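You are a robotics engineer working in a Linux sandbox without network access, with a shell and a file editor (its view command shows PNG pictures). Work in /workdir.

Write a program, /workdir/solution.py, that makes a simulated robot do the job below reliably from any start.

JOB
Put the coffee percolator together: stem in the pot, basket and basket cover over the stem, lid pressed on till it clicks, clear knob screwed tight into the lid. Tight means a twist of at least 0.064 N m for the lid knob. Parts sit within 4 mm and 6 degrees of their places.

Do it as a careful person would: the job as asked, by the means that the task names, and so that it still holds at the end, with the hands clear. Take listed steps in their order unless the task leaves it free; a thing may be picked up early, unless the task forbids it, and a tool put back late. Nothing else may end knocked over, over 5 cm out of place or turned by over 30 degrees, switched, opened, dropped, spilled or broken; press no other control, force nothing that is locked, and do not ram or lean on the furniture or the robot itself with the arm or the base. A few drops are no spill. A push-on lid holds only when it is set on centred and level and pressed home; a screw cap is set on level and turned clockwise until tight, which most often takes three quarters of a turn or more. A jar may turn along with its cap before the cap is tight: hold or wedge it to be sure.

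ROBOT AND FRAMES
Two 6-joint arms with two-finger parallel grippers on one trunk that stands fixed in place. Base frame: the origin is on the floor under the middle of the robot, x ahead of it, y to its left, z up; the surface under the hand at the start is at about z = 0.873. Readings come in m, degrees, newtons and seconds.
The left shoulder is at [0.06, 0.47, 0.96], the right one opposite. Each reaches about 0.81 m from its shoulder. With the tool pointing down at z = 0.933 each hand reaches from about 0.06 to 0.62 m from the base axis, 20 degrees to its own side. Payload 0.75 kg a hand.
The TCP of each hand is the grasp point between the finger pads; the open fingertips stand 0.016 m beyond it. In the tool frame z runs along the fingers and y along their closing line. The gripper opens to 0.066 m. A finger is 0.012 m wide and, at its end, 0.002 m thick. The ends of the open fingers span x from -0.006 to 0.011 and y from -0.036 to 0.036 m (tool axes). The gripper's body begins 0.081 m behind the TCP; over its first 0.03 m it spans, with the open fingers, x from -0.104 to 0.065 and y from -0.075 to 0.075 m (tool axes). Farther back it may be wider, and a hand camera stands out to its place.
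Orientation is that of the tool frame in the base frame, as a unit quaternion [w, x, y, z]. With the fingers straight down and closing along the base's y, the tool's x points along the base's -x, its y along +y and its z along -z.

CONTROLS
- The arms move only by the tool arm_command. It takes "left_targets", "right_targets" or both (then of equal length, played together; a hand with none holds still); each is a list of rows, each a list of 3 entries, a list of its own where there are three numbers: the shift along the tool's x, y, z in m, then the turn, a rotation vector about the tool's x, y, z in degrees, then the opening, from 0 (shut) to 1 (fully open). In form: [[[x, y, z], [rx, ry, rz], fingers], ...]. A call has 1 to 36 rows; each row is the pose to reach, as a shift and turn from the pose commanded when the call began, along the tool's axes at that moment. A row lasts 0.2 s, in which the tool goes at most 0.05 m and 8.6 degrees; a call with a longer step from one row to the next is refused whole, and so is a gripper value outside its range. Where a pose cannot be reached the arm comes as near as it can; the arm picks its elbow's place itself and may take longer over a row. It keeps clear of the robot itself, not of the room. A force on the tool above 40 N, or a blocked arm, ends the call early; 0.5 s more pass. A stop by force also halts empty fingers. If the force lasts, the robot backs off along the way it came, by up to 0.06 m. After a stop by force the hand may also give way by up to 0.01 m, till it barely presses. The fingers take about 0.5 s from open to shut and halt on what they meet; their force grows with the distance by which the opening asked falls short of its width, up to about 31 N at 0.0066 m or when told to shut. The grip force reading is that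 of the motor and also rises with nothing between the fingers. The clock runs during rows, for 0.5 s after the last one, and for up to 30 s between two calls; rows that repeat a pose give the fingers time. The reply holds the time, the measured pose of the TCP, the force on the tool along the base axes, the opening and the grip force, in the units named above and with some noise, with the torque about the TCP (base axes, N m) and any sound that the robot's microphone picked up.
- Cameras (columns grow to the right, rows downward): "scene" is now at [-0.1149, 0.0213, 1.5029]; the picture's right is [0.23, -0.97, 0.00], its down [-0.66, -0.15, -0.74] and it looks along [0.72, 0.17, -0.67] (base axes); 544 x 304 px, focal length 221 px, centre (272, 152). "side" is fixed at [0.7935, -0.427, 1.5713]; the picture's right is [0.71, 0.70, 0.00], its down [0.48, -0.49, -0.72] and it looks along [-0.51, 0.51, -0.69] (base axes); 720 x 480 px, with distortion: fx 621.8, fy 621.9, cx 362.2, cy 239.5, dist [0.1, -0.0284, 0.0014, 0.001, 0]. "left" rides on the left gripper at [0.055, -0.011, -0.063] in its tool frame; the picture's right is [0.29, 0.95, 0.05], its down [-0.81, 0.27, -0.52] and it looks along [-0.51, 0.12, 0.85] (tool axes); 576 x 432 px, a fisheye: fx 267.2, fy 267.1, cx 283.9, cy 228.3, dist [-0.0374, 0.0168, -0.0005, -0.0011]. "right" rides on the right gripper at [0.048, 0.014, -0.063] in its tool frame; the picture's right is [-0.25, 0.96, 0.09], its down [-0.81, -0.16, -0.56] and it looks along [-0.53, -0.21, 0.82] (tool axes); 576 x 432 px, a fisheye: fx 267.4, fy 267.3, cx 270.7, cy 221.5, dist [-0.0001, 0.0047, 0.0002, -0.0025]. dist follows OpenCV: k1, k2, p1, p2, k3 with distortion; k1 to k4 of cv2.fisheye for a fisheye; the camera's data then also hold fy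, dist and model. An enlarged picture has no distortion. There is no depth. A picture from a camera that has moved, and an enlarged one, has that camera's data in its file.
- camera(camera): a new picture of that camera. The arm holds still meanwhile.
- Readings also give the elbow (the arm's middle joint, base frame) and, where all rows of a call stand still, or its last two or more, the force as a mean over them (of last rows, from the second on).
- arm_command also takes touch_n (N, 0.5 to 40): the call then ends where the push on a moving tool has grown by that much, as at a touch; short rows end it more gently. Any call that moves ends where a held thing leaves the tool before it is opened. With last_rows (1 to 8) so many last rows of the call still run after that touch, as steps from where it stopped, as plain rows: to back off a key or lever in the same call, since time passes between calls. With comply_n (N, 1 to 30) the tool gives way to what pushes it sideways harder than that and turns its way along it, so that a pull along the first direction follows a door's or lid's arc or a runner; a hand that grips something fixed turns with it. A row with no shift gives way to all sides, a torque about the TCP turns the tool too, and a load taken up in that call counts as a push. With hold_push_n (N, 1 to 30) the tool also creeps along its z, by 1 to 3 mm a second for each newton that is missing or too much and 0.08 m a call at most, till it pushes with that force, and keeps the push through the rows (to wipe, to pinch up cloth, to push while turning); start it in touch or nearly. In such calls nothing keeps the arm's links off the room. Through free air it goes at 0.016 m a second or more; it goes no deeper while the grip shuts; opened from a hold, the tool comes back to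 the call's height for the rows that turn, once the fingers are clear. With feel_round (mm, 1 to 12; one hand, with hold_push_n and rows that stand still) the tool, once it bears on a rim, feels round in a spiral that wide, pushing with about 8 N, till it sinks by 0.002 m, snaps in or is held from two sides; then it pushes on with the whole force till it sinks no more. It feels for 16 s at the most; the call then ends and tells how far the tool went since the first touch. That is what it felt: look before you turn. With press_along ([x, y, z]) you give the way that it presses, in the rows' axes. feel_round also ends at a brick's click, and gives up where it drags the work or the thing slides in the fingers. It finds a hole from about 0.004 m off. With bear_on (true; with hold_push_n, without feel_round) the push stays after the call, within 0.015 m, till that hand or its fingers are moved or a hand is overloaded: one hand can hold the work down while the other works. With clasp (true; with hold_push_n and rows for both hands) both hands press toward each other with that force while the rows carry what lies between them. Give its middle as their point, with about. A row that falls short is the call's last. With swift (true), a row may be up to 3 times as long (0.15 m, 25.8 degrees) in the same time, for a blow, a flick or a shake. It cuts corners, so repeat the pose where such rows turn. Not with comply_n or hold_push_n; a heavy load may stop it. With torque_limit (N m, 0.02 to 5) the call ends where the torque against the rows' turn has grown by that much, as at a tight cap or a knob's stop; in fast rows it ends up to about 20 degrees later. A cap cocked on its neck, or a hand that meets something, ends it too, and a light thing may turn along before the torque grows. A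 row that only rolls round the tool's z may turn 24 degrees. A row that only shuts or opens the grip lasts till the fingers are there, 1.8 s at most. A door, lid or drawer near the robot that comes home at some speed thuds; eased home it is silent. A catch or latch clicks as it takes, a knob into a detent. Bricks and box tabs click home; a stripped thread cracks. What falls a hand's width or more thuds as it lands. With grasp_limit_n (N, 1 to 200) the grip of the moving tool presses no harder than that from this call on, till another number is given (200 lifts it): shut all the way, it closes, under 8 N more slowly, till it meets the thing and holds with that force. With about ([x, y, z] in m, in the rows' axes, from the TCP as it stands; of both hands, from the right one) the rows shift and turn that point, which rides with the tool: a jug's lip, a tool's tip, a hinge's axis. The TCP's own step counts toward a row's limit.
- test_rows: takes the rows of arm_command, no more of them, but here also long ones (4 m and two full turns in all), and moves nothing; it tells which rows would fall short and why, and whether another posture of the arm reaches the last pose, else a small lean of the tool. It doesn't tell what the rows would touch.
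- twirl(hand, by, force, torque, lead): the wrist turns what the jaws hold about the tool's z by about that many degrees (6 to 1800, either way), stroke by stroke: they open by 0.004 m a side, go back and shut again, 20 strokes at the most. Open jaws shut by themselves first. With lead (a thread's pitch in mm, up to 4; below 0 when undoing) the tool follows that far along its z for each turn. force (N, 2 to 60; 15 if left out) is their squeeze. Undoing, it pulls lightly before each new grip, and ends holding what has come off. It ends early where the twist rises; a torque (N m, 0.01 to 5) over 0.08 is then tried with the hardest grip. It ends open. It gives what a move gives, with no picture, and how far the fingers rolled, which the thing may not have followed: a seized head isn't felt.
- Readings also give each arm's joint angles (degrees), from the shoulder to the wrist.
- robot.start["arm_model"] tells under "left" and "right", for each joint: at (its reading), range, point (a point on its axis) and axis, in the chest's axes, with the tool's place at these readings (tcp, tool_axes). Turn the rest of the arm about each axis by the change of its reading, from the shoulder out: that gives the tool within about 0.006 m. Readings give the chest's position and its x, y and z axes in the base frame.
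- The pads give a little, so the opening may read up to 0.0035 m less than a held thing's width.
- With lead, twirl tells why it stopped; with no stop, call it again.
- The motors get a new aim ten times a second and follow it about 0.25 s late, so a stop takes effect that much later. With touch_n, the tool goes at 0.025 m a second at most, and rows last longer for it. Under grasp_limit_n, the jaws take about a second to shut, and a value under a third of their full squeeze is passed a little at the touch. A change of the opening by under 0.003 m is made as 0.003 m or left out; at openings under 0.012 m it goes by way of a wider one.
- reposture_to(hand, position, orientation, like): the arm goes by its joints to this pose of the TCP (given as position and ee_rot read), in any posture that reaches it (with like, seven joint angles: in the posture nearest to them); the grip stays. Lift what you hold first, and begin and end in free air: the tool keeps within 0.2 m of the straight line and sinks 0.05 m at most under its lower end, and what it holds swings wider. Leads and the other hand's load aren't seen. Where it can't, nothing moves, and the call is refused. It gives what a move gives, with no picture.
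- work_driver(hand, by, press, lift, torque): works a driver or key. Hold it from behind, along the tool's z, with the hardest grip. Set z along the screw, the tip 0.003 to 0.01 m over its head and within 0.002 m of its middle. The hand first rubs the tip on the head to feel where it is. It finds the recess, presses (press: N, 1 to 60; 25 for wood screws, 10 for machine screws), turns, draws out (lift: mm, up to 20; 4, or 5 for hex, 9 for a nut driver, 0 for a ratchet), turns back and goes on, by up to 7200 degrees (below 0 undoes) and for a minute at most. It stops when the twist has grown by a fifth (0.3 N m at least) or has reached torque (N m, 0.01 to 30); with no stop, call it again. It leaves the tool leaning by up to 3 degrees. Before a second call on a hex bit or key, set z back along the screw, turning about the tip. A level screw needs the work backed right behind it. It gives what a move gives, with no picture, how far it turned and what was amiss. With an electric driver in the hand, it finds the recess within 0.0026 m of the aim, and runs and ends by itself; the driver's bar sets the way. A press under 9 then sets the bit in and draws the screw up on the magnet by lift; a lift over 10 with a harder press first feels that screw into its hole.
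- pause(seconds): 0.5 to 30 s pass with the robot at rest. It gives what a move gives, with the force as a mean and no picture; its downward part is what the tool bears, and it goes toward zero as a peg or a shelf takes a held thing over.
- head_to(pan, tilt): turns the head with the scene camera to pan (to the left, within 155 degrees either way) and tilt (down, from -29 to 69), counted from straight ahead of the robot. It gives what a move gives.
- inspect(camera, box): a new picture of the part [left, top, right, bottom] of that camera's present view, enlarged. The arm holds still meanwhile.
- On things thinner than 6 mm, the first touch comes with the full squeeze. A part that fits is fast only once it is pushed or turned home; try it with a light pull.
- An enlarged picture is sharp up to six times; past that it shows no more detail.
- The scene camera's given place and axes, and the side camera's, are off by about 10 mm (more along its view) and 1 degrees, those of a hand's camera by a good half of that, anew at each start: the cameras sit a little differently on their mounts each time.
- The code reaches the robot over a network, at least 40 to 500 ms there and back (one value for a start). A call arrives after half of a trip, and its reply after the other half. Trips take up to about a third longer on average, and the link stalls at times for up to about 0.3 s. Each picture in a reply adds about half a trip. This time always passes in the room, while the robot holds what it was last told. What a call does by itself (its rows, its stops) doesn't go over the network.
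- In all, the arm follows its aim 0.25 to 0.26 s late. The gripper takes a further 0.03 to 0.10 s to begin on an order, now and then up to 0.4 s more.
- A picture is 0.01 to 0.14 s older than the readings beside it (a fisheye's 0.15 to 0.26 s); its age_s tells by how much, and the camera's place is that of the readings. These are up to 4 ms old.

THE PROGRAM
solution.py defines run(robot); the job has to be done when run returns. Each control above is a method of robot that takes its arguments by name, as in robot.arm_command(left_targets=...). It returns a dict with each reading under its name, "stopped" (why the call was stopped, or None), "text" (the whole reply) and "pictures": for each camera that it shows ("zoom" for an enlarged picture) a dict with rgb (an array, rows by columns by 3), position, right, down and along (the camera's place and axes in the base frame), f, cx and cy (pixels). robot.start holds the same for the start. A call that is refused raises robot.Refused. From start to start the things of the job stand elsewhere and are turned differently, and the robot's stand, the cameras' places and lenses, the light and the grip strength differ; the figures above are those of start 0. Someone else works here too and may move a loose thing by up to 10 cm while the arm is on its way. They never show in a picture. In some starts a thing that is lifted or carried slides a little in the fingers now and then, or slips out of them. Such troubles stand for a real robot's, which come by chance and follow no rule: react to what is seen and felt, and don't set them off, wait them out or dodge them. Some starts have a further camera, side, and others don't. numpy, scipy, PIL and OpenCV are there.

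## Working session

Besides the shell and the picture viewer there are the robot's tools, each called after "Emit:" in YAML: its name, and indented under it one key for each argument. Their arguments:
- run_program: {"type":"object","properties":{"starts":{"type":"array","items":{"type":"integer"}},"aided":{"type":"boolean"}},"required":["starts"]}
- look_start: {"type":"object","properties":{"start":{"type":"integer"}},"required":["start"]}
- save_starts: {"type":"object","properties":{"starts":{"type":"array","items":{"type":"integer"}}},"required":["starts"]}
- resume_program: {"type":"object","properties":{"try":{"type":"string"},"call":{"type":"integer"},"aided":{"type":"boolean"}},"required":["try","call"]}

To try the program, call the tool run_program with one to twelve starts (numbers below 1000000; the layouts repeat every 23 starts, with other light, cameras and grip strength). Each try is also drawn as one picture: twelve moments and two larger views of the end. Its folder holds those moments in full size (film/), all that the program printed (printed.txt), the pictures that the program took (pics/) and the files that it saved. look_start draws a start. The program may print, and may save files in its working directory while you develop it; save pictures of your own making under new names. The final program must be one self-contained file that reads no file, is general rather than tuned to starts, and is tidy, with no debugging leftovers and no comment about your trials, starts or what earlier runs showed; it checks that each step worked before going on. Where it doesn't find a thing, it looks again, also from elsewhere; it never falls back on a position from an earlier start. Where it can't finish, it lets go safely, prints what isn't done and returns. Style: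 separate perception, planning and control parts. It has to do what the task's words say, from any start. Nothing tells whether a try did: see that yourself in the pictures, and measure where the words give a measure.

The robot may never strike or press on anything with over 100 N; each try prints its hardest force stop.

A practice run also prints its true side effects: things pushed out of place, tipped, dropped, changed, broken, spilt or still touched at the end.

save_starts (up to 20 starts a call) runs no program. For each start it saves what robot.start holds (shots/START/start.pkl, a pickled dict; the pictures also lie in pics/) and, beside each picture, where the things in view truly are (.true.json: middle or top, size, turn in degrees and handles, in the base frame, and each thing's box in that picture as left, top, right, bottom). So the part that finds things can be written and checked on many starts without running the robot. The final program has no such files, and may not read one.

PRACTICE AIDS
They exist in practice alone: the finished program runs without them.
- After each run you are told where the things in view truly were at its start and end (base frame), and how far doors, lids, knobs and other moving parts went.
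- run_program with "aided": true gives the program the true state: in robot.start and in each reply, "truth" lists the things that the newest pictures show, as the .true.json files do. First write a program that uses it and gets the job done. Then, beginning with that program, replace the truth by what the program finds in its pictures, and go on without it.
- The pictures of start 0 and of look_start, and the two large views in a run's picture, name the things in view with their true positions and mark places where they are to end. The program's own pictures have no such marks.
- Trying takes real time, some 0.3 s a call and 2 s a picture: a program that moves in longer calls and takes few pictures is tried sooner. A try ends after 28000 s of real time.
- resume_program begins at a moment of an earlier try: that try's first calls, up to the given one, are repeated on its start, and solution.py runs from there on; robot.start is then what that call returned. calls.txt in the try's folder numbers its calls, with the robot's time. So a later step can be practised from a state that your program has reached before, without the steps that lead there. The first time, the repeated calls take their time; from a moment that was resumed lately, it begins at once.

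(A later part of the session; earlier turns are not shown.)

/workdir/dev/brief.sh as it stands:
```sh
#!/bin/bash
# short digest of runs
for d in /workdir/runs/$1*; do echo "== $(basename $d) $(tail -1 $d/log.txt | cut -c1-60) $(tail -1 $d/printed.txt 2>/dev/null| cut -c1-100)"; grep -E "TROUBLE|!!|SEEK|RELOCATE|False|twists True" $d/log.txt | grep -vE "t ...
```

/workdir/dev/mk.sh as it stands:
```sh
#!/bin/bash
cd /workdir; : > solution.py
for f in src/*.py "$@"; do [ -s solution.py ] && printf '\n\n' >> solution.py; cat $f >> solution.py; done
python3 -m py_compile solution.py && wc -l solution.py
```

```bash
cd /workdir && dev/mk.sh dev/dbg.py dev/t_full.py && cat src/l_skills.py
```

```text
2426 solution.py
# ---------------------------------------------------------------------------
# Control: taking, setting down and fitting the parts
# ---------------------------------------------------------------------------

TIPS = np.array([0, 0, FINGERTIP])
# The twist that the wrist's own friction shows as, and the twist beyond it to which the knob is tightened (N m).
WRIST_DRAG, TIGHT = 0.09, 0.1
# The knob is turned in steps of 20 degrees; so many make up a stroke, and half a turn.
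STROKE, HALF_TURN = 16, 9


class Hand(Scout):
    """A scout that also handles the parts."""

    def take(self, name, hold, yaw):
        """Comes down on a part and grips it."""
        arm, world = self.arm, self.world
        above = UP * (world.shape(name).height - world.length(GRIPS[name][0]) + 0.012)
        arm.opening = opening_for(world, name)
        self.travel(taking(hold, grip_frame(world, name), yaw).shifted(above + UP * 0.012))
        for _ in range(3):
            moved = self.check_place(name)
            goal = taking(hold, grip_frame(world, name), yaw)
            arm.line(goal.shifted(above), 0.008)
            if moved < 5 * MM:
                break
        arm.settle(goal.shifted(above), TIPS, 2 * MM, 4 * MM, 3)
        arm.line(goal, 0.008)
        if norm(arm.miss(goal, TIPS)[:3]) > 6 * MM or norm(arm.settle(goal, TIPS, 1 * MM, 1.2 * MM, 4)) > 3.5 * MM:
            raise Trouble(f"the fingers do not get round the {name}")
        arm.shut()
        if not self.feels(name):
            raise Trouble(f"the fingers have not got hold of the {name}")
        pose = grip_frame(world, name) if world.lies(name) else world.poses[name]
        self.load, self.held = name, Body(world.shape(name), arm.tool.inverse() @ pose)

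    def feels(self, name):
        width = self.world.length(GRIPS[name][1])
        return max(width - 5 * MM, 1 * MM) < self.arm.gap < width + 3 * MM

    def held_pose(self):
        return self.arm.tool @ self.held.pose

    def pick(self, name, hold, yaw):
        """Takes a part and lifts it clear."""
        world = self.world
        self.take(name, hold, yaw)
        rise = hover_height(world) - world.poses[name].p[2] if world.in_pot(name) else 0.025
        del world.poses[name]
        self.arm.line(self.arm.tool.shifted(UP * rise), 0.01)
        self.check_hold()

    def check_hold(self):
        """Looks at how the part lies in the fingers."""
        if not self.feels(self.load):
            raise Trouble(f"the {self.load} has slipped")
        sighting = (self.sight(self.load, 0.008, self.held_pose(), 5 * DEG)[1]
                    or self.sight(self.load, 0.016, self.held_pose(), 10 * DEG)[1])
        if sighting:
            self.held.pose = self.arm.tool.inverse() @ sighting.pose

    def let_go(self, rise=0.04):
        """Opens the fingers and draws them up off the part."""
        arm, name, pose = self.arm, self.load, self.held_pose()
        self.world.put(name, self.world.standing(pose.p) if self.world.stands(pose) else pose)
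        self.load = self.held = None
        arm.grip(opening_for(self.world, name) - 0.007)
        self.lift(rise)

    def lift(self, rise):
        self.arm.line(self.arm.chain.raised(self.arm.tool, self.arm.tool.p[2] + rise), 0.01)

    def back_off(self):
        """Opens the empty fingers a little, and draws them up from whatever they are near."""
        if not self.parked():
            self.arm.grip(max(self.arm.opening, self.arm.gap + 0.012))
            self.lift(0.04)

    def set_down(self, spot):
        """Stands the held part on the counter."""
        arm, name = self.arm, self.load
        costs = self.planner.standing_costs(name, self.held, spot)
        if costs.min() == np.inf:
            raise Trouble(f"there is no way to set the {name} down")
        yaw = YAWS[costs.argmin()]
        self.travel(carrying(self.held, spot + UP * 0.025, yaw))
        self.check_hold()
        arm.line(carrying(self.held, spot - UP * 2 * MM, yaw), 0.006, free=False)
        self.let_go()
        self.check_place(name)

    def draw_pot(self, spot):
        """Takes the pot by its rim, and draws it over the counter with most of its weight borne."""
        grip = self.planner.rim_grip(spot)[1]
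        if not grip:
            raise Trouble("there is no way to take the pot")
        self.take("pot", *grip)
        arm, start = self.arm, self.arm.tool
        shift = (spot - self.world.poses["pot"].p) * [1, 1, 0]
        for step, pace in ((UP * 0.01, 0.004), (UP * 0.01 + shift, 0.01), (shift, 0.004)):
            arm.line(start.shifted(step), pace, free=False)
        self.let_go()
        self.check_place("pot", 0.02)

    def aim_for(self, name, yaw):
        """Looks past the held part at what it goes into or over; returns the middle of that one's top."""
        world, mate = self.world, MATES[name]
        for _ in range(3):
            hover = carrying(self.held, np.r_[world.body(mate).top[:2], hover_height(world)], yaw)
            marks = np.vstack([world.body(part).crown() for part in ("pot", mate)])
            self.travel(*itertools.islice(self.planner.asides(self.camera.mount, self.held, hover, marks), 4))
            if self.check_place("pot") < 8 * MM:
                break
        top = world.body(mate).top
        sighting = mate != "pot" and self.sight(mate, 5 * MM, tilt=1 * DEG)[1]
        return point_at_height(sighting, sighting.shape.height, top[2]) if sighting else top

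    def set_in(self, name):
        """Brings the held part down to its seat; the fingers stay shut."""
        arm, world = self.arm, self.world
        cost, yaw, drop = self.planner.fitting(name, self.held)
        if cost == np.inf:
            raise Trouble(f"the {name} cannot be brought to the pot as it is held")
        top = self.aim_for(name, yaw)
        hover = np.r_[top[:2], hover_height(world)]
        depth = top[2] - world.seat(name).p[2] - drop
        for aside in [0 * UP] + [1.5 * MM * heading(angle) for angle in YAWS[::9]]:
            arm.line(carrying(self.held, hover + aside, yaw), 0.01)
            self.check_hold()
            if self.lower(carrying(self.held, top + aside, yaw), depth):
                return
        arm.line(carrying(self.held, hover, yaw), 0.01)
        raise Trouble(f"the {name} does not go down to its seat")

    def lower(self, entry, depth):
        """Lowers the held part by depth from the pose at which it enters; tells whether it went in."""
        arm, foot = self.arm, self.held.pose.p
        if self.load == "stem":
            entry, depth = entry.shifted(-UP * (depth - 0.008)), 0.008
        for height, across in ((9 * MM, 1.0 * MM), (3.5 * MM, 0.6 * MM)):
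            arm.line(entry.shifted(UP * height), 0.012 if self.load == "stem" else 0.004)
            arm.settle(entry.shifted(UP * height), foot, across, 2 * MM, 6)
        for sunk in sorted({min(depth + 2 * MM, 0.011), depth + 2 * MM}):
            goal = entry.shifted(-UP * sunk)
            arm.line(goal, 0.004 if sunk < 0.012 else 0.008, free=False)
            if -arm.miss(goal, foot)[2] > 6.5 * MM:
                return False
        return True

    def lid_clicked(self):
        """Whether the lid has been heard to click home, and not to pop off since."""
        sounds = [sound for sound in self.arm.sounds if sound in ("snap", "click", "pop")]
        return bool(sounds) and sounds[-1] != "pop"

    def press_home(self):
        """Pushes down what the fingers hold, ever harder, till the lid clicks."""
        arm, q, point = self.arm, self.arm.q, self.arm.tool.to_world(TIPS)
        for force in (6, 12, 16, 19, 22, 25, 28, 31):
            arm.send([arm.pushing(q, point, force)] * 4)
            if self.lid_clicked():
                break
        self.ease_off(force)

    def ease_off(self, force):
        arm = self.arm
        arm.send([arm.pushing(arm.q, arm.tool.to_world(TIPS), share * force) for share in (0.6, 0.3, 0, 0)])
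        arm.unsure[:] = True

    def seated(self, name):
        """Looks at a part that has been set in, notes where it is, and tells whether it sits right."""
        world = self.world
        self.check_place("pot")
        seat, shape = world.seat(name), world.shape(name)
        sighting = self.sight(name, 0.008, seat)[1]
        if not sighting:
            raise Missing(name)
        off = point_at_height(sighting, shape.height, seat.p[2] + shape.height) - UP * shape.height - seat.p
        high = sighting.at(shape.pivot)[2] - seat.p[2] - shape.pivot
        right = (norm(off[:2]) < 4 * MM and angle_between(sighting.pose.axis, UP) < 5 * DEG
                 and (abs(high) < 3.5 * MM or name == "stem"))
        world.put(name, seat.shifted(off * [1, 1, 0]) if right else sighting.pose)
        return right

    def grip_knob(self):
        """Shuts the fingers on the knob in the lid, with the wrist wound back all the way."""
        arm, world = self.arm, self.world
        arm.opening = opening_for(world, "knob")
        if norm(arm.tool.p - self.planner.over_lid(0.005).p) > 0.01:
            self.travel(self.planner.over_lid(0.035), self.planner.over_lid(0.028))
        else:
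            arm.follow([arm.joints_for(self.planner.over_lid(0.007))])
        self.check_place("pot", 0.01)
        goal = self.planner.over_lid(0.005)
        arm.line(goal, 0.008)
        arm.settle(goal, TIPS, 0.7 * MM, 1.5 * MM, 5)
        arm.shut()
        return self.feels("knob")

    def turn_knob(self, twists, force):
        """One clockwise stroke of the wrist on the gripped knob, pushing down; tells whether it came tight.

        A knob that is tight before half a turn sits cocked, and is turned back.
        """
        arm, roll = self.arm, np.eye(6)[5] * self.arm.chain.mirror
        aim, tight = arm.pushing(arm.q, arm.tool.to_world(TIPS), force), False
        arm.send([aim] * 3)
        for angle in np.arange(1, STROKE + 1) * 20 * DEG:
            arm.send([aim + roll * (angle - back) for back in (10 * DEG, 0, 0)])
            twists.append(arm.twist())
            if tight := min(twists[-2:]) > np.percentile(twists + [WRIST_DRAG] * 6, 40) + TIGHT:
                break
        if tight and len(twists) < HALF_TURN:
            arm.send([aim + roll * back for back in np.arange(angle, 0, -10 * DEG)])
        self.ease_off(force)
        if not self.lid_clicked():
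            self.press_home()
        arm.grip(opening_for(self.world, "knob"))
        return tight

    def give_up_load(self):
        """Lowers what is held till it rests on something, and lets it go."""
        arm = self.arm
        while (height := self.held_pose().p[2] - self.world.counter) > 1 * MM:
            goal = arm.tool.shifted(-UP * min(height + 2 * MM, 0.012))
            arm.line(goal, 0.006, free=False)
            if arm.tool.p[2] > goal.p[2] + 0.6 * min(height + 2 * MM, 0.012):
                break
        self.let_go()
```

Emit:
run_program:
  starts: [97,42,45,28]

```text
start 97: the program ran to its end; ended at 692 s after 309 calls; force stops 0; side effects: none; picture: runs/031_start97/film.png
truly, at the start (base frame, m): percolator pot middle [0.528, 0.037, 0.933], turned -106.0 degrees; percolator stem middle [0.436, 0.288, 0.937], turned -75.0 degrees; percolator basket middle [0.52, 0.209, 0.889], turned -7.0 degrees; basket cover middle [0.413, 0.187, 0.877], turned -100.0 degrees; percolator lid middle [0.46, -0.127, 0.883], turned -49.0 degrees; lid knob middle [0.69, 0.124, 0.881], turned 13.0 degrees; tea strainer middle [0.364, -0.144, 0.731], turned -87.0 degrees; wooden spoon middle [0.369, 0.157, 0.714], turned -95.0 degrees; utensil drawer middle [0.444, 0.03, 0.738], slid to 0.0545 (shut 0.0, open 0.36); tea bag middle [0.616, -0.164, 0.871]; tea bag middle [0.606, -0.228, 0.871]; enamel mug middle [0.573, -0.333, 0.905], turned 177.0 degrees
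truly, at the end (base frame, m): percolator pot middle [0.446, 0.282, 0.933], turned -114.0 degrees; percolator stem middle [0.451, 0.292, 0.94], turned -98.0 degrees; percolator basket middle [0.451, 0.291, 0.954], turned -28.0 degrees; basket cover middle [0.451, 0.291, 0.981], turned -129.0 degrees; percolator lid middle [0.451, 0.293, 1.007], turned 41.0 degrees; lid knob middle [0.451, 0.293, 1.03], turned -174.0 degrees; enamel mug middle [0.573, -0.333, 0.905], turned 177.0 degrees; enamel mug middle [0.604, -0.519, 0.905], turned -95.0 degrees
truly, parts that move: utensil drawer slides from 0 (shut) to 360 (open) mm: 54.5 at the start, 54.5 to 54.5 on the way, 54.5 at the end; dial turns from 0 (shut) to 355 (open) degrees: 0 at the start, 0 to 0 on the way, 0 at the end

start 42: the program ran to its end; ended at 588 s after 300 calls; force stops 0; side effects: none; picture: runs/031_start42/film.png
truly, at the start (base frame, m): percolator pot middle [0.575, 0.068, 0.945], turned -166.0 degrees; percolator stem middle [0.403, 0.252, 0.949], turned -94.0 degrees; percolator basket middle [0.532, 0.216, 0.899], turned 80.0 degrees; basket cover middle [0.392, 0.117, 0.887], turned 70.0 degrees; percolator lid middle [0.505, -0.178, 0.893], turned -126.0 degrees; lid knob middle [0.399, 0.016, 0.891], turned -4.0 degrees; dial middle [0.661, 0.237, 0.925], turned to 0.0 degrees (shut 0.0, open 355.0); wooden spoon middle [0.341, 0.116, 0.724], turned -84.0 degrees; utensil drawer middle [0.438, 0.005, 0.747], slid to 0.0679 (shut 0.0, open 0.36); kitchen timer middle [0.661, 0.237, 0.894], turned -100.0 degrees; tea strainer middle [0.392, -0.181, 0.74], turned -76.0 degrees; turner middle [0.442, 0.113, 0.726], turned -88.0 degrees
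truly, at the end (base frame, m): percolator pot middle [0.414, 0.217, 0.945], turned 154.0 degrees; percolator stem middle [0.426, 0.21, 0.953], turned -170.0 degrees; percolator basket middle [0.426, 0.21, 0.967], turned 105.0 degrees; basket cover middle [0.426, 0.21, 0.995], turned 78.0 degrees; percolator lid middle [0.426, 0.212, 1.022], turned -114.0 degrees; lid knob middle [0.426, 0.212, 1.046], turned -162.0 degrees
truly, parts that move: dial turns from 0 (shut) to 355 (open) degrees: 0 at the start, 0 to 0 on the way, 0 at the end; utensil drawer slides from 0 (shut) to 360 (open) mm: 67.9 at the start, 67.9 to 67.9 on the way, 67.9 at the end

start 45: the program ran to its end; ended at 609 s after 284 calls; force stops 0; side effects: none; picture: runs/031_start45/film.png
truly, at the start (base frame, m): percolator pot middle [0.532, -0.007, 0.939], turned 30.0 degrees; percolator stem middle [0.428, 0.218, 0.942], turned -114.0 degrees; percolator basket middle [0.561, 0.216, 0.893], turned 69.0 degrees; basket cover middle [0.407, 0.113, 0.881], turned -17.0 degrees; percolator lid middle [0.439, -0.178, 0.887], turned -24.0 degrees; lid knob middle [0.338, -0.1, 0.885], turned -43.0 degrees; tea bag middle [0.599, -0.231, 0.874]; tea bag middle [0.584, -0.294, 0.874]
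truly, at the end (base frame, m): percolator pot middle [0.453, 0.198, 0.939], turned -3.0 degrees; percolator stem middle [0.441, 0.199, 0.946], turned 166.0 degrees; percolator basket middle [0.441, 0.2, 0.961], turned -15.0 degrees; basket cover middle [0.441, 0.199, 0.988], turned 41.0 degrees; percolator lid middle [0.441, 0.199, 1.015], turned -22.0 degrees; lid knob middle [0.441, 0.199, 1.039], turned 148.0 degrees; enamel mug middle [0.583, -0.543, 0.908], turned -141.0 degrees; tea bag middle [0.584, -0.294, 0.874]; enamel mug middle [0.617, -0.421, 0.908], turned 129.0 degrees
truly, parts that move: dial turns from 0 (shut) to 355 (open) degrees: 0 at the start, 0 to 0 on the way, 0 at the end; utensil drawer slides from 0 (shut) to 360 (open) mm: 0 at the start, 0 to 0 on the way, 0 at the end

start 28: the program ran to its end; ended at 530 s after 256 calls; force stops 0; side effects: none; picture: runs/031_start28/film.png
truly, at the start (base frame, m): percolator pot middle [0.528, 0.037, 0.933], turned -106.0 degrees; percolator stem middle [0.436, 0.288, 0.937], turned -75.0 degrees; percolator basket middle [0.52, 0.21, 0.889], turned -7.0 degrees; basket cover middle [0.413, 0.187, 0.877], turned -100.0 degrees; percolator lid middle [0.46, -0.127, 0.883], turned -49.0 degrees; lid knob middle [0.69, 0.124, 0.881], turned 13.0 degrees; tea strainer middle [0.364, -0.144, 0.731], turned -87.0 degrees; wooden spoon middle [0.369, 0.157, 0.714], turned -95.0 degrees; tea bag middle [0.616, -0.164, 0.871]; utensil drawer middle [0.444, 0.03, 0.738], slid to 0.0545 (shut 0.0, open 0.36); tea bag middle [0.606, -0.228, 0.871]
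truly, at the end (base frame, m): percolator pot middle [0.464, 0.286, 0.933], turned -128.0 degrees; percolator stem middle [0.472, 0.295, 0.94], turned -115.0 degrees; percolator basket middle [0.472, 0.294, 0.954], turned -50.0 degrees; basket cover middle [0.472, 0.295, 0.981], turned -138.0 degrees; percolator lid middle [0.471, 0.296, 1.007], turned 37.0 degrees; lid knob middle [0.471, 0.296, 1.03], turned 145.0 degrees; enamel mug middle [0.573, -0.333, 0.905], turned 177.0 degrees; enamel mug middle [0.605, -0.518, 0.905], turned -95.0 degrees
truly, parts that move: utensil drawer slides from 0 (shut) to 360 (open) mm: 54.5 at the start, 54.5 to 54.5 on the way, 54.5 at the end; dial turns from 0 (shut) to 355 (open) degrees: 0 at the start, 0 to 0 on the way, 0 at the end
```

```bash
cd /workdir && dev/brief.sh 031 && cat src/i_plans.py
```

```text
== 031_start28 [256 530s] END 
[253 520s]   twists True 30 [9, 12, 12, 14, 9, 11, 12, 9, 10, 12, 11, 12, 12, 11, 21, 28]
== 031_start42 [300 588s] END 
[297 580s]   twists True 27 [8, 12, 13, 8, 12, 10, 6, 11, 13, 10, 9, 13, 6, 15, 27, 28]
== 031_start45 [284 609s] END 
[104 227s] !! None stopped in row 5 (left hand): the held thing left the tool; the commanded pose is now the measured one
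[106 231s] SEEK  basket True
[106 231s] SEEK_IN_POT  basket
[281 599s]   twists True 28 [9, 4, 6, 5, 9, 7, 10, 8, 8, 9, 10, 6, 4, 14, 24, 30]
== 031_start97 [309 692s] END 
[306 682s]   twists True 30 [4, 11, 6, 8, 8, 11, 8, 11, 13, 8, 9, 9, 12, 12, 20, 31]
# ---------------------------------------------------------------------------
# Planning: grips, viewpoints and places on the counter
# ---------------------------------------------------------------------------

# For each part: height of the fingertips and width of what they close on (mm), range of the pitch (degrees).
GRIPS = {"pot": (119, 2.7, -50, 60), "stem": (118, 7.7, 0, 55), "basket": (28, 13.5, -30, 40),
         "cover": (10.5, 15.4, -40, 45), "lid": (23, 36.3, -40, 40), "knob": (9, 30.1, -50, 50)}
RIM_RADIUS = 48.5
# Points round handle and spout; they are to stay over the counter, also when the pot turns along with the knob.
POT_OUTLINE = MM * np.array([(108, 0, 0), (95, 35, 0), (95, -35, 0), (-75, 0, 0)])
# What each part goes into, or over.
MATES = {"stem": "pot", "basket": "stem", "cover": "stem", "lid": "pot", "knob": "lid"}
YAWS = np.arange(-180, 180, 10) * DEG


def opening_for(world, name):
    return world.length(GRIPS[name][1]) + 0.017


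def holds(world, name):
    """The ways to hold a part: a cost, and the part in the tool frame."""
    tips, _, least, most = GRIPS[name]
    if name in FALLEN and world.lies(name):
        least, most = -65, 65
    back = 4 * MM if name in ("cover", "lid") else 7 * MM
    for pitch in np.arange(least, most + 1, 5) * DEG:
        R, height = attitude(0, pitch), world.length(tips) + back * np.cos(pitch) + 4 * MM * abs(np.sin(pitch))
        pads = [UP * height]
        if name == "pot":
            shallower = np.interp(pitch, [45 * DEG, 60 * DEG], [0, 7.5 * MM])
            pads = [np.array([0, side * world.length(RIM_RADIUS), height + shallower]) for side in (-1, 1)]
        for place in pads:
            tool = Pose(place - R @ [PAD_MIDDLE, 0, FINGERTIP - back], R)
            yield (pitch / (40 * DEG)) ** 2, Body(world.shape(name), tool.inverse())


def carrying(held, foot, yaw):
    """The tool pose that has the held part upright, with its foot at that place."""
    R = turn(UP * yaw) @ swing(DOWNWARD @ held.pose.axis, UP) @ DOWNWARD
    return Pose(foot - R @ held.pose.p, R)


def taking(held, frame, yaw):
    """The tool pose that has the held part in that frame, turned by yaw about its axis."""
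    return frame @ carrying(held, np.zeros(3), yaw)


def grip_frame(world, name):
    """The pose in which to grip a part: upright if it leans a little, on its side if it is tipped beyond that."""
    body, tips = world.body(name), world.length(GRIPS[name][0]) + 5 * MM
    tilt = angle_between(UP, body.pose.axis)
    R = leaning(bearing(body.pose.axis), tilt if tilt < 112 * DEG else np.pi / 2) if world.lies(name) else np.eye(3)
    return Pose(body.at(tips) - R[:, 2] * tips, R)


def hover_height(world):
    """The height at which a part's foot is well clear of the assembly."""
    return max(world.body(name).top[2] for name in world.assembly()) + 0.016


def shortfall(value, wanted):
    return np.maximum(0.0, 1 - value / wanted) ** 2


def distance_to_way(points, start, ends):
    """How far points lie from the straight ways from start to ends."""
    way = ends - start
    share = (((points - start) * way).sum(-1) / np.maximum((way * way).sum(-1), 1e-12)).clip(0, 1)
    return norm(start + way * share[..., None] - points)


class Planner:
    """Chooses poses for one arm, while the other one is at rest."""

    def __init__(self, world, arm):
        self.world, self.arm, self.chain = world, arm, arm.chain
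        self.rest = Pose(self.chain.shoulder * [1, 0.85, 1] + [0.22, 0, 0.19], attitude(0, 0))

    def room(self, names, tallest=np.inf):
        """A room with these parts, the other hand, and the clutter up to some height."""
        world = self.world
        tubes = [tube for name in names if name in world.poses for tube in tubes_of(world, name)]
        clutter = np.minimum(world.worktop.clutter, [np.inf] * 4 + [world.counter + tallest])
        for name, pose in world.poses.items():
            clutter = clutter[norm(clutter[:, :2] - pose.p[:2]) > world.shape(name).radius + 0.025]
        return Room(world.counter, tubes + list(clutter), np.r_[self.rest.p * [1, -1, 1] + UP * 0.08, 0.11])

    def pilot(self, gap, load=None, ignored=(), tallest=np.inf):
        return Pilot(self.chain, self.room(set(self.world.poses) - set(ignored), tallest), gap, load)

    def reach(self, points):
        return norm((points - self.chain.shoulder)[..., :2])

    def strain(self, tool):
        """How awkward a tool pose is for the arm."""
        q = self.chain.inverse(tool)
        if q is None or abs(tool.p[1]) > abs(self.chain.shoulder[1]):
            return np.inf
        leeway = min((q - self.chain.limits[0]).min(), (self.chain.limits[1] - q).min())
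        return (4 * shortfall(self.chain.slack(tool), 0.05) + 4 * shortfall(leeway, 20 * DEG)
                + 4 * shortfall(q[4], 40 * DEG) + 0.03 * abs(q - self.arm.q)[5] + 0.1 * q[3] ** 2)

    def approach_costs(self, held, frame, rise, gap, close):
        """For each of YAWS, the cost of coming down by rise to that frame; the hand may come close to some parts."""
        upright = [name for name in close if name in self.world.poses and not self.world.lies(name)]
        tight = Pilot(self.chain, self.room(upright, tallest=-1), gap)
        wide, wary = self.pilot(gap, ignored=close, tallest=0.03), self.pilot(gap, ignored=close)
        costs = np.full(len(YAWS), np.inf)
        for k, yaw in enumerate(YAWS):
            tool = taking(held, frame, yaw)
            strain = max(self.strain(tool), self.strain(tool.shifted(UP * rise)))
            if strain < np.inf and abs(tool.R[2, 1]) < 0.18 and (near := tight.clearance(tool)) > 0:
                far = wary.clearance(tool)
                if far > 3 * MM or wide.clearance(tool) > 3 * MM:
                    costs[k] = strain + 4 * shortfall(max(far, -5 * MM), 0.025) + 2 * shortfall(near, 4 * MM)
        return costs

    def standing_costs(self, name, held, spot=None):
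        """For each of YAWS, the cost of standing a part on a spot, or else of taking it where it is."""
        frame = grip_frame(self.world, name) if spot is None else Pose(spot)
        in_pot = norm((frame.p - self.world.poses["pot"].p)[:2]) < 0.05
        close = [name] + self.world.assembly() * bool(in_pot)
        return self.approach_costs(held, frame, 0.04, opening_for(self.world, name), close)

    def fitting(self, name, held):
        """Cost, yaw, and height over its seat at which a held part is best let go."""
        world, options = self.world, []
        least, most = np.multiply(GRIPS[name][2:], DEG)
        if not least - 8 * DEG < np.arctan2(-held.pose.axis[0], -held.pose.axis[2]) < most + 8 * DEG:
            return np.inf, 0, 0
        for drop in (0, 0.007, 0.014) if name == "basket" else (0,):
            frame = Pose(world.seat(name).p + UP * drop)
            rise = hover_height(world) + 0.005 - frame.p[2]
            costs = self.approach_costs(held, frame, rise, opening_for(world, name) - 0.007, world.assembly())
            options.append((costs.min() + 80 * drop, YAWS[costs.argmin()], drop))
        return min(options)

    def grip(self, name, spot=None):
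        """The hold and yaw by which to take a part to a spot, or else into the pot; None if there is none."""
        best = (np.inf, None)
        for cost, held in sorted(holds(self.world, name), key=lambda hold: hold[0]):
            if cost < best[0]:
                picks = self.standing_costs(name, held)
                cost += picks.min()
            if cost < best[0]:
                cost += self.fitting(name, held)[0] if spot is None else min(self.standing_costs(name, held, spot))
            if cost < best[0]:
                best = (cost, (held, YAWS[picks.argmin()]))
        return best

    def gets_at(self, name):
        """Whether the arm can take a part where it is."""
        return any(self.standing_costs(name, held).min() < 5
                   for _, held in sorted(holds(self.world, name), key=lambda hold: -hold[0]))

    def rim_grip(self, spot):
        """The cost of drawing the pot to a spot, and the hold and yaw for it; None if there is none."""
        best, foot = (np.inf, None), self.world.poses["pot"].p
        pilot = self.pilot(0.02, ignored=self.world.assembly())
        for lean, held in sorted(holds(self.world, "pot"), key=lambda hold: hold[0]):
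            if lean > best[0]:
                break
            costs = 0.5 * lean + self.standing_costs("pot", held)
            for cost, yaw in zip(costs, YAWS):
                start, end = carrying(held, foot, yaw), carrying(held, spot, yaw)
                cost += self.strain(end.shifted(UP * 0.04))
                if cost < best[0] and pilot.passable(start, poses_between(start, end, 0.02), lambda tool: 5 * MM):
                    best = (cost, (held, yaw))
        return best

    def over_lid(self, rise):
        """The upright tool pose with the fingertips so far over the lid, and the wrist wound back."""
        top = self.world.body("lid").top
        return Pose(top + UP * (FINGERTIP + rise), attitude(bearing(top - self.chain.shoulder) + 165 * DEG, 0))

    def viewpoints(self, mount, target, distances, screens, earlier):
        """Tool poses that show the target clear of the fingers; first those near, and unlike the earlier ones."""
        pilot, options = self.pilot(self.arm.gap), []
        weights = np.array([1.5, 1, 1, 1.5, 1, 0.5])
        for yaw, pitch, distance in lattice(YAWS[::2], np.arange(-45, 31, 15) * DEG, distances):
            R = attitude(yaw, pitch)
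            tool = Pose(target - R @ mount.to_world(unit([0, -0.4, 1]) * distance), R)
            eye, cost = tool.to_world(mount.p), 0.3 * self.strain(tool)
            if cost == np.inf or unit(eye - target)[2] < 0.5 or hidden(target[None], eye, screens)[0]:
                continue
            q = self.chain.inverse(tool)
            novelty = min([norm((q - other) * weights) for other in earlier] + [1.6])
            options.append((cost + 0.25 * norm((q - self.arm.q) * weights) - novelty + 3 * distance, tool))
        options.sort(key=lambda option: option[0])
        return (tool for _, tool in options if pilot.clearance(tool) > 0.03)

    def asides(self, mount, held, hover, marks):
        """Tool poses beside the hover pose; first those from which hand and load hide the fewest marks."""
        own = [Block(corners, 3 * MM) for corners in finger_corners(self.arm.gap) + [held.extent()]]
        pilot, options = self.pilot(self.arm.gap, held), []
        for angle, offset, rise in lattice(YAWS[::3], np.arange(0.03, 0.13, 0.015), [0.005, 0.03, 0.06]):
            tool = hover.shifted(heading(angle) * offset + UP * rise)
            eye = tool @ mount
            seen = unit(marks - eye.p) @ eye.axis > np.cos(40 * DEG)
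            seen &= ~hidden(tool.to_local(marks), mount.p, own)
            cost = angle_between(UP, eye.p - marks.mean(axis=0)) ** 2 + 4 * (offset + rise)
            options.append((cost + 0.3 * self.strain(tool) + 5 * shortfall(seen.mean(), 1), tool))
        options.sort(key=lambda option: option[0])
        return (tool for cost, tool in options if cost < np.inf and pilot.clearance(tool) > 0.01)

    def search_spots(self, name, eye):
        """Places from above which to search the counter for a part; first where most is hidden from the eye."""
        world, spots = self.world, self.spots(0.02)
        spots = spots[np.minimum(self.reach(spots), self.reach(spots * [1, -1, 1])) < 0.72]
        for other in set(world.poses) - {name}:
            spots = spots[norm((spots - world.poses[other].p)[:, :2]) > world.shape(other).radius + 0.035]
        unseen = spots[hidden(spots, eye, world.neighbours(name))]
        crowds = (norm(spots[:, None] - unseen) < 0.04).sum(axis=1)
        return spots[best_apart(spots, crowds - norm(spots - world.poses["pot"].p), 0.13, 10)]

    def pot_spots(self, wanted, limit, bearable):
        """The pot's place, and good ones to draw it to: their costs, and the parts that are in the way."""
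        world, foot = self.world, self.world.poses["pot"].p
        radius, worktop = world.shape("pot").radius, world.worktop
        spots = np.vstack([foot, self.spots(radius + 0.015)])
        narrowest = worktop.room_at(np.linspace(foot, spots, 12)).min(axis=0)
        spots = spots[narrowest >= min(radius, worktop.room_at(foot) - 5 * MM)]
        reach, length = self.reach(spots), norm(spots - foot)
        costs = 8 * (reach - wanted).clip(0) + 5 * (reach > limit) + 1.5 * length + 0.25 * (length > 0)
        for way in world.handle - np.array([0, 35 * DEG]):
            costs += 0.5 * (worktop.room_at(spots[:, None] + POT_OUTLINE @ turn(UP * way).T) == 0).sum(axis=1)
        blocked = {}
        for name in world.loose():
            part, girth = world.poses[name].p, world.shape(name).radius
            blocked[name] = (norm(spots - part) < radius + max(girth + 0.02, 0.055)) & (length > 0)
            for out, size in ((0, radius), (0.075, 0.02), (-0.058, 0.012)):
                point = part - heading(world.handle) * out
                needed = min(girth + size + 0.012, norm(point - foot) - 1 * MM)
                blocked[name] |= distance_to_way(point, foot, spots) < needed
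            costs += np.where(blocked[name], 1.0, 8 * shortfall(norm(spots - part), 0.15))
        costs[0] *= reach[0] > bearable
        return [(costs[i], spots[i], [name for name in blocked if blocked[name][i]])
                for i in [0] + best_apart(spots, -costs, 0.04, 12)]

    def spots(self, room):
        """Places with that much bare counter round them, not too near the shoulder."""
        worktop = self.world.worktop
        spots = worktop.points.reshape(*worktop.SHAPE, 3)[::2, ::2].reshape(-1, 3)
        spots = spots[(worktop.room_at(spots) > room) & (self.reach(spots) > 0.33)]
        return np.c_[spots[:, :2], np.full(len(spots), self.world.counter)]

    def free_spots(self, name, origin, taker, pot_spot):
        """Costs and places for a part that this arm and the taker reach, off the pot's way to its spot."""
        world, girth = self.world, self.world.shape(name).radius
        spots = self.spots(girth + 0.015)
        costs = 2 * norm(spots - origin) + 2 * shortfall(world.worktop.room_at(spots) - girth, 0.05)
        for out, size in ((0, 0.055), (0.075, 0.02)):
            apart = distance_to_way(spots - heading(world.handle) * out, world.poses["pot"].p, pot_spot)
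            costs += 40 * shortfall(apart - size - max(girth, 0.035), 0.045)
        for other in set(world.loose()) - {name}:
            costs += 40 * shortfall(norm(spots - world.poses[other].p) - world.shape(other).radius - girth, 0.03)
        far = sum(100 * (planner.reach(spots) - 0.5).clip(0) ** 2 for planner in (self, taker, taker))
        return [(costs[i], spots[i]) for i in best_apart(spots, -costs - far, 0.04, 10) if costs[i] < 12]

    def resting_place(self, name, held, taker):
        """The best spot to stand a part on as it is held; None if there is none."""
        spots = self.free_spots(name, self.arm.tool.p, taker, self.world.poses["pot"].p)
        costs = [cost + self.standing_costs(name, held, spot).min() for cost, spot in spots]
        return spots[np.argmin(costs)][1] if min(costs, default=np.inf) < np.inf else None

    def relocation(self, name, taker, pot_spot):
        """Cost and spot of the best move of a part by this arm, to where the taker can fit it from."""
        world, best = self.world, (np.inf, None)
        for cost, spot in self.free_spots(name, world.poses[name].p, taker, pot_spot):
            if cost < best[0]:
                cost += self.grip(name, spot)[0]
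            if cost < best[0]:
                later = world.foreseen({name: spot, "pot": pot_spot}, name)
                cost += Planner(later, taker.arm).grip(name, spot)[0]
            if cost < best[0]:
                best = (cost, spot)
        return best


def plan_pot_move(planners, names, reaches):
    """Where the pot is to go for the first arm to fit these parts, which arm draws it, and what is moved before."""
    world, foot = planners[0].world, planners[0].world.poses["pot"].p

    def stranded(state, name):
        return not any(Planner(state, planner.arm).gets_at(name) for planner in planners)

    stuck, best = {name for name in world.loose() if stranded(world, name)}, (np.inf, foot, 0, [])
    for cost, spot, blockers in planners[0].pot_spots(*reaches):
        if cost < best[0]:
            efforts = [0.2 * planner.rim_grip(spot)[0] + rank if norm(spot - foot) else 0
                       for rank, planner in enumerate(planners)]
            cost += min(efforts)
        if cost < best[0]:
            cut_off = {name for name in set(names) & set(world.loose()) - set(blockers)
                       if stranded(world.foreseen({"pot": spot}, name), name)}
            cost += len(cut_off) + 3 * len(cut_off & stuck) + 100 * len(stuck & set(blockers))
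            if cost < best[0]:
                best = (cost, spot, np.argmin(efforts), blockers + sorted(cut_off - stuck))
    return best[1:]
```

```bash
cd /workdir && cat src/f_world.py src/k_hand.py src/m_crew.py
```

```text
# ---------------------------------------------------------------------------
# Perception: what is believed about the parts
# ---------------------------------------------------------------------------

ORDER = ["stem", "basket", "cover", "lid", "knob"]
# Height of each part's foot over that of the pot when it has been set in, in mm.
SEATS = {"pot": 0.0, "stem": 3.5, "basket": 67.2, "cover": 107.3, "lid": 127.2, "knob": 157.5}
# Tilts (degrees) at which the parts that can be stood up again come to rest after a fall.
FALLEN = {"stem": [104.5], "knob": [50, 90, 122, 180]}


class World:
    """Where the parts were last seen, and which of them are in the pot."""

    def __init__(self, calibration):
        self.calibration = calibration
        self.poses, self.fitted = {}, []
        self.handle, self.worktop = 0.0, None

    @property
    def counter(self):
        return self.calibration.counter

    def length(self, drawn):
        """A length of the drawings (mm) as it is on these parts (m)."""
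        return drawn * MM * self.calibration.scale

    def shape(self, name):
        return SHAPES[name].scaled(self.calibration.scale)

    def body(self, name):
        return Body(self.shape(name), self.poses[name])

    def standing(self, place):
        return Pose([place[0], place[1], self.counter])

    def stands(self, pose):
        """Whether a part at this pose stands upright on the counter."""
        return pose.axis[2] > np.cos(10 * DEG) and abs(pose.p[2] - self.counter) < 0.02

    def lies(self, name):
        return self.poses[name].axis[2] < np.cos(14 * DEG)

    def rests(self, name, tilts):
        """Poses of a part at these tilts and all bearings, as it rests with its middle over the origin."""
        shape, poses = self.shape(name), []
        for tilt in np.multiply(tilts, DEG):
            count = 1 + int(np.sin(tilt) * np.clip(shape.height / (4 * MM), 16, 36))
            for way in np.arange(count) * 2 * np.pi / count:
                body = Body(shape, Pose(R=leaning(way, tilt)))
                poses.append(body.pose.shifted(-np.r_[body.middle[:2], body.bottom()]))
        return poses

    def seat(self, name):
        return self.poses["pot"].shifted(UP * self.length(SEATS[name]))

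    def assembly(self):
        return ["pot", *self.fitted]

    def landmark(self, name):
        """The part by which to find that one, and how high it sits: a lid hides most of its pot."""
        return ("lid", self.length(SEATS["lid"])) if name == "pot" and "lid" in self.fitted else (name, 0.0)

    def loose(self):
        return [name for name in self.poses if name not in self.assembly()]

    def screens(self, but=None):
        """What may hide a part."""
        screens = [self.body(name) for name in self.poses if name != but]
        return screens + handle_and_spout(self.body("pot"), self.handle)

    def neighbours(self, name):
        """What may hide a part that has been moved."""
        return list(map(self.body, self.loose())) if name == "pot" else self.screens(name)

    def put(self, name, pose):
        """Notes where a part is; what is in the pot goes along with it."""
        if name == "pot":
            for inside in self.fitted:
                self.poses[inside] = self.poses[inside].shifted(pose.p - self.poses["pot"].p)
        self.poses[name] = pose

    def note(self, name, sighting):
        """Takes in a sighting of a part's landmark."""
        height = self.landmark(name)[1]
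        self.put(name, resting_pose(sighting, self.counter + height).shifted(-UP * height))

    def adopt_marks(self):
        """Takes over the places of the parts that the calibration has been done on."""
        for name, mark in self.calibration.marks.items():
            self.put(name, self.standing(self.calibration.state[mark:mark + 2]))

    def foreseen(self, spots, due):
        """The world as it will be with some parts at other spots, when that part is due."""
        later = copy.copy(self)
        later.poses = {**self.poses, **{name: Pose(spot) for name, spot in spots.items()}}
        later.fitted = ORDER[:ORDER.index(due)]
        later.poses.update({name: later.seat(name) for name in later.fitted})
        return later

    def in_pot(self, name):
        """Whether a part is in or on the pot, fitted or not."""
        return name in self.poses and norm((self.body(name).middle - self.poses["pot"].p)[:2]) < 0.05


def point_at_height(sighting, mark, height):
    """The point at mark on a sighted part's axis, its depth weighed against the height it should have."""
    point = sighting.at(mark)
    ray = unit(point - sighting.eye.p)
    vagueness = ray @ np.linalg.inv(sighting.weight[:5, :5] + np.eye(5))[:3, :3] @ ray
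    vagueness += (norm(point - sighting.eye.p) * 0.25 * MM / sighting.shape.radius) ** 2
    return point + ray * ray[2] * (height - point[2]) * vagueness / (vagueness * ray[2] ** 2 + (1 * MM) ** 2)


def resting_pose(sighting, level):
    """The pose that a sighting speaks for, given that a part near that level rests on it."""
    shape, pose = sighting.shape, sighting.pose
    mark = shape.pivot if shape.height < 0.14 * shape.scale else 0.1
    if abs(sighting.bottom() - level) > 0.04:
        return pose
    if pose.axis[2] > np.cos(10 * DEG):
        return Pose(point_at_height(sighting, mark, level + mark) - UP * mark)
    height = level + sighting.at(mark)[2] - sighting.bottom()
    return pose.shifted(point_at_height(sighting, mark, height) - sighting.at(mark))
# ---------------------------------------------------------------------------
# Control: going places and looking
# ---------------------------------------------------------------------------

class Scout:
    """An arm with its camera: goes places and looks at parts."""

    def __init__(self, robot, world, arm):
        self.world, self.arm, self.calibration = world, arm, world.calibration
        self.camera = Camera(robot, arm.side, world.calibration, arm)
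        self.planner = Planner(world, arm)
        self.rest = self.planner.rest
        self.load, self.held, self.calibrated = None, None, False

    def go(self, goals):
        """Goes to the first of the goals that there is a clear way to; tells whether there was one."""
        arm = self.arm
        pilot = self.planner.pilot(max(arm.gap, arm.opening), self.held)
        route = next(filter(None, (pilot.route(arm.tool, goal) for goal in goals)), None)
        if route:
            arm.follow([arm.joints_for(pose) for pose in route], 0.02 if self.held else 0.035)
        return bool(route)

    def travel(self, *goals):
        if not self.go(goals):
            raise Trouble(f"the {self.arm.side} arm has no clear way")

    def parked(self):
        return norm(self.arm.tool.p - self.rest.p) < 0.04

    def park(self):
        if not self.parked():
            turned = [Pose(self.rest.p, turn(UP * angle) @ self.arm.tool.R) for angle in (0, 0.7, -0.7, 1.5, -1.5)]
            self.travel(*(turned if self.held else [self.rest]))

    def face(self, target, but, earlier=(), distances=(0.2, 0.25, 0.3)):
        """Goes to where the camera shows a point, if there is such a place; tells whether there is."""
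        views = self.planner.viewpoints(self.camera.mount, target, distances, self.world.neighbours(but), earlier)
        return not self.load and self.go(itertools.islice(views, 6))

    def own_screens(self, but=None):
        """What of the hand and its load may hide a part."""
        tool = self.arm.tool
        fingers = [Block(tool.to_world(corners), 1.5 * MM) for corners in finger_corners(self.arm.gap)]
        return fingers + ([Body(self.held.shape, tool @ self.held.pose)] if self.load not in (None, but) else [])

    def screens(self, but):
        return self.own_screens(but) + self.world.screens(but)

    def shows(self, name):
        """Whether the middle of a part is in open view."""
        eye, body = self.camera.pose, self.world.body(name)
        middle = body.at(body.shape.pivot)
        return (angle_between(eye.axis, middle - eye.p) < 33 * DEG
                and not hidden(middle[None], eye.p, self.screens(name))[0])

    def sight(self, name, reach, pose=None, tilt=3 * DEG):
        """Takes a picture of where a part should be; returns it with the sighting, or with None."""
        guess = Body(self.world.shape(name), pose or self.world.poses[name])
        shot, screens = self.camera.look(guess.extent(), 0.7 * reach), self.screens(name)
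        sighting = locate(shot, guess, screens, reach, tilt)
        return shot, sighting if sighting.sure() else None

    def check_place(self, name, reach=0.015):
        """Looks at a part from here, and returns how far it is from where it was believed to be."""
        world, believed = self.world, self.world.poses[name]
        sighting = self.sight(world.landmark(name)[0], reach)[1]
        if not sighting or angle_between(sighting.pose.axis, believed.axis) > 10 * DEG:
            raise Missing(name)
        world.note(name, sighting)
        return norm(world.poses[name].p - believed.p)

    def examine(self, name, place, tilts, reach):
        """Takes a close look for a part that rests within reach of a place; returns the sighting, or None."""
        guesses = [Body(self.world.shape(name), rest.shifted(place)) for rest in self.world.rests(name, tilts)]
        shot = self.camera.look(np.vstack([guess.extent() for guess in guesses]), reach)
        sightings = [locate(shot, guess, self.screens(name), reach) for guess in guesses]
        return max(filter(Sighting.sure, sightings), key=Sighting.merit, default=None)

    def calibrate(self, views):
        """Calibrates camera and arm on the fingers, and on the standing parts as seen from several sides."""
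        world, calibration, earlier = self.world, self.calibration, []
        for gap in (0.03, FULL_GAP):
            self.arm.grip(gap)
            self.camera.calibrate_mount()
        names = [name for name in ["pot", *world.loose()] if world.stands(world.poses[name]) and name != "knob"]
        names.sort(key=lambda name: self.planner.reach(world.poses[name].p))
        near = [name for name in names if self.planner.reach(world.poses[name].p) < 0.75] or names[:1]
        for name in set(names) - set(calibration.marks):
            calibration.add_mark(name, world.poses[name].p, known=True)
        for first in itertools.islice(itertools.cycle(near), views):
            if not self.face(world.body(first).middle, first, earlier, (0.22, 0.28)):
                continue
            earlier.append(self.arm.q)
            for name in [first] + [name for name in names if name != first and self.shows(name)][:2]:
                doubt = self.camera.doubt(world.poses[name].p)
                shot, sighting = self.sight(name, np.clip(3.5 * doubt, 0.015, 0.05))
                if sighting and sighting.shown > 0.55 and likeness(shot, sighting, self.screens(name)) > 1:
                    calibration.add_standing(name, shot, sighting)
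                    world.adopt_marks()
        calibration.marks.clear()
        self.calibrated = True
# ---------------------------------------------------------------------------
# Control: finding the parts with the head and both hands
# ---------------------------------------------------------------------------

class Crew:
    """The head and both hands. The left hand does the work, and the right one helps."""

    def __init__(self, robot):
        chains = {side: Chain(robot.start, side) for side in ("left", "right")}
        self.robot, self.calibration = robot, Calibration(chains, counter=0.87)
        self.world = World(self.calibration)
        self.hands = [Hand(robot, self.world, Arm(robot, side, self.calibration)) for side in chains]
        self.worker, self.helper = self.hands
        self.head, self.first_view = Camera(robot, "scene", self.calibration), None

    def middle(self):
        """The middle of the counter that the arms reach."""
        return np.array([0.45, 0.05, self.world.counter])

    def ready(self, hand):
        """Has the other hand get out of the way, and this one calibrated."""
        for other in self.hands:
            if other is not hand:
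                other.park()
        if not hand.calibrated:
            hand.calibrate(6 if hand is self.worker else 4)
        return hand

    def nearest_hand(self, point):
        far = self.worker.planner.reach(point) > 0.72 > self.helper.planner.reach(point)
        return self.ready(self.helper if far else self.worker)

    def survey(self):
        """Finds the parts and the free room, and calibrates the cameras and the working arm."""
        if not self.first_view:
            self.look_over()
        self.ready(self.worker)
        for name in ORDER:
            if name not in self.world.poses:
                self.chart()
                self.seek_on_counter(name, fallen=False)
        self.chart()

    def look_over(self):
        """Finds the opaque parts from the head."""
        for hand in self.hands:
            hand.arm.follow([hand.arm.joints_for(hand.rest)], 0.04)
        for pan, tilt in ((5, 45), (15, 42), (-10, 42)):
            self.robot.head_to(pan=pan, tilt=tilt)
            self.head.adopt(self.head.picture())
            view, found = self.head.overview(), {}
            for name in ("pot", "stem", "lid", "basket", "cover"):
                if sighting := find(view, SHAPES[name], [Pose()], self.middle(), 0.45, [*found.values()], 0.08):
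                    found[name] = sighting
            if "pot" in found:
                break
        else:
            raise Trouble("the pot cannot be found")
        for name, sighting in found.items():
            self.calibration.add_mark(name, sighting.pose.p)
            self.calibration.add_standing(name, view, sighting)
        self.world.adopt_marks()
        self.first_view = view
        self.chart()

    def chart(self):
        """Reads the pot's handle and the bare counter off the first view, as it is calibrated by now."""
        world, view = self.world, self.first_view
        view.pose = self.head.pose
        world.handle = find_handle(view, world.body("pot"), world.neighbours("pot"), world.handle)
        world.worktop = Worktop(view, world.counter, list(map(world.body, world.poses)), world.screens())

    def seek(self, name, fallen):
        """Finds a part anew, first where it was last; tells whether it did."""
        return (self.world.in_pot(name) and self.seek_in_pot(name)
                or self.seek_on_counter(name, fallen) or self.seek_in_pot(name))

    def seek_in_pot(self, name):
        """Looks into the pot from two sides. A knob lost over the pot is left to be felt for in the lid."""
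        world, hand, earlier = self.world, self.ready(self.worker), []
        while name not in ("pot", "knob") and len(earlier) < 2:
            earlier.append(hand.arm.q)
            if hand.face(world.body("pot").top, "pot", earlier):
                if sighting := hand.examine(name, world.seat(name).p + UP * 0.01, (0, 10, 20, 30), 0.03):
                    world.put(name, sighting.pose)
                    return True
        return name == "knob" and world.in_pot(name)

    def seek_on_counter(self, name, fallen):
        world = self.world
        for view, screens, middle, reach in self.search_views(name):
            screens = screens + world.neighbours(name)
            for tilts in [[0], FALLEN[name]] if fallen and name in FALLEN else [[0]]:
                if sighting := self.make_out(name, tilts, view, screens, middle, reach):
                    world.note(name, sighting)
                    if name == "pot":
                        world.handle = find_handle(view, world.body("pot"), screens, world.handle)
                    return True
        return False

    def search_views(self, name):
        """Views in which to look for a part: near where it was, from the head, then from above the counter."""
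        world = self.world
        if name in world.poses:
            middle = world.body(name).middle
            hand = self.nearest_hand(middle)
            hand.face(middle, name, [hand.arm.q], (0.24, 0.3))
            yield hand.camera.wide(), hand.own_screens(), world.standing(middle).p, 0.15
        for hand in self.hands:
            hand.park()
        yield self.head.overview(), [], self.middle(), 0.45
        for spot in self.worker.planner.search_spots(name, self.head.pose.p):
            hand = self.nearest_hand(spot)
            if hand.face(spot + UP * 0.015, name, distances=(0.24, 0.3, 0.36)):
                yield hand.camera.wide(), hand.own_screens(), spot, 0.15

    def make_out(self, name, tilts, view, screens, middle, reach):
        """A sighting of a part in that view, or None. What is clear or lies down takes a second, closer look."""
        world = self.world
        landmark, height = world.landmark(name)
        rests = [rest.shifted(UP * height) for rest in world.rests(landmark, tilts)]
        for _ in range(3):
            hit = find(view, world.shape(landmark), rests, middle, reach, screens, 0.02)
            if not hit or (tilts == [0] and not hit.shape.clear):
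                return hit
            viewer = next((hand for hand in self.hands if hand.camera.name == view.camera), None)
            hand = viewer or self.nearest_hand(hit.middle)
            if viewer or hand.face(hit.middle, name):
                place = world.standing(Body(hit.shape, resting_pose(hit, world.counter)).middle).p
                if sighting := hand.examine(name, place, [0, *FALLEN[name]], 0.01):
                    return sighting
            screens = screens + [Block(hit.extent())]
        return None
```

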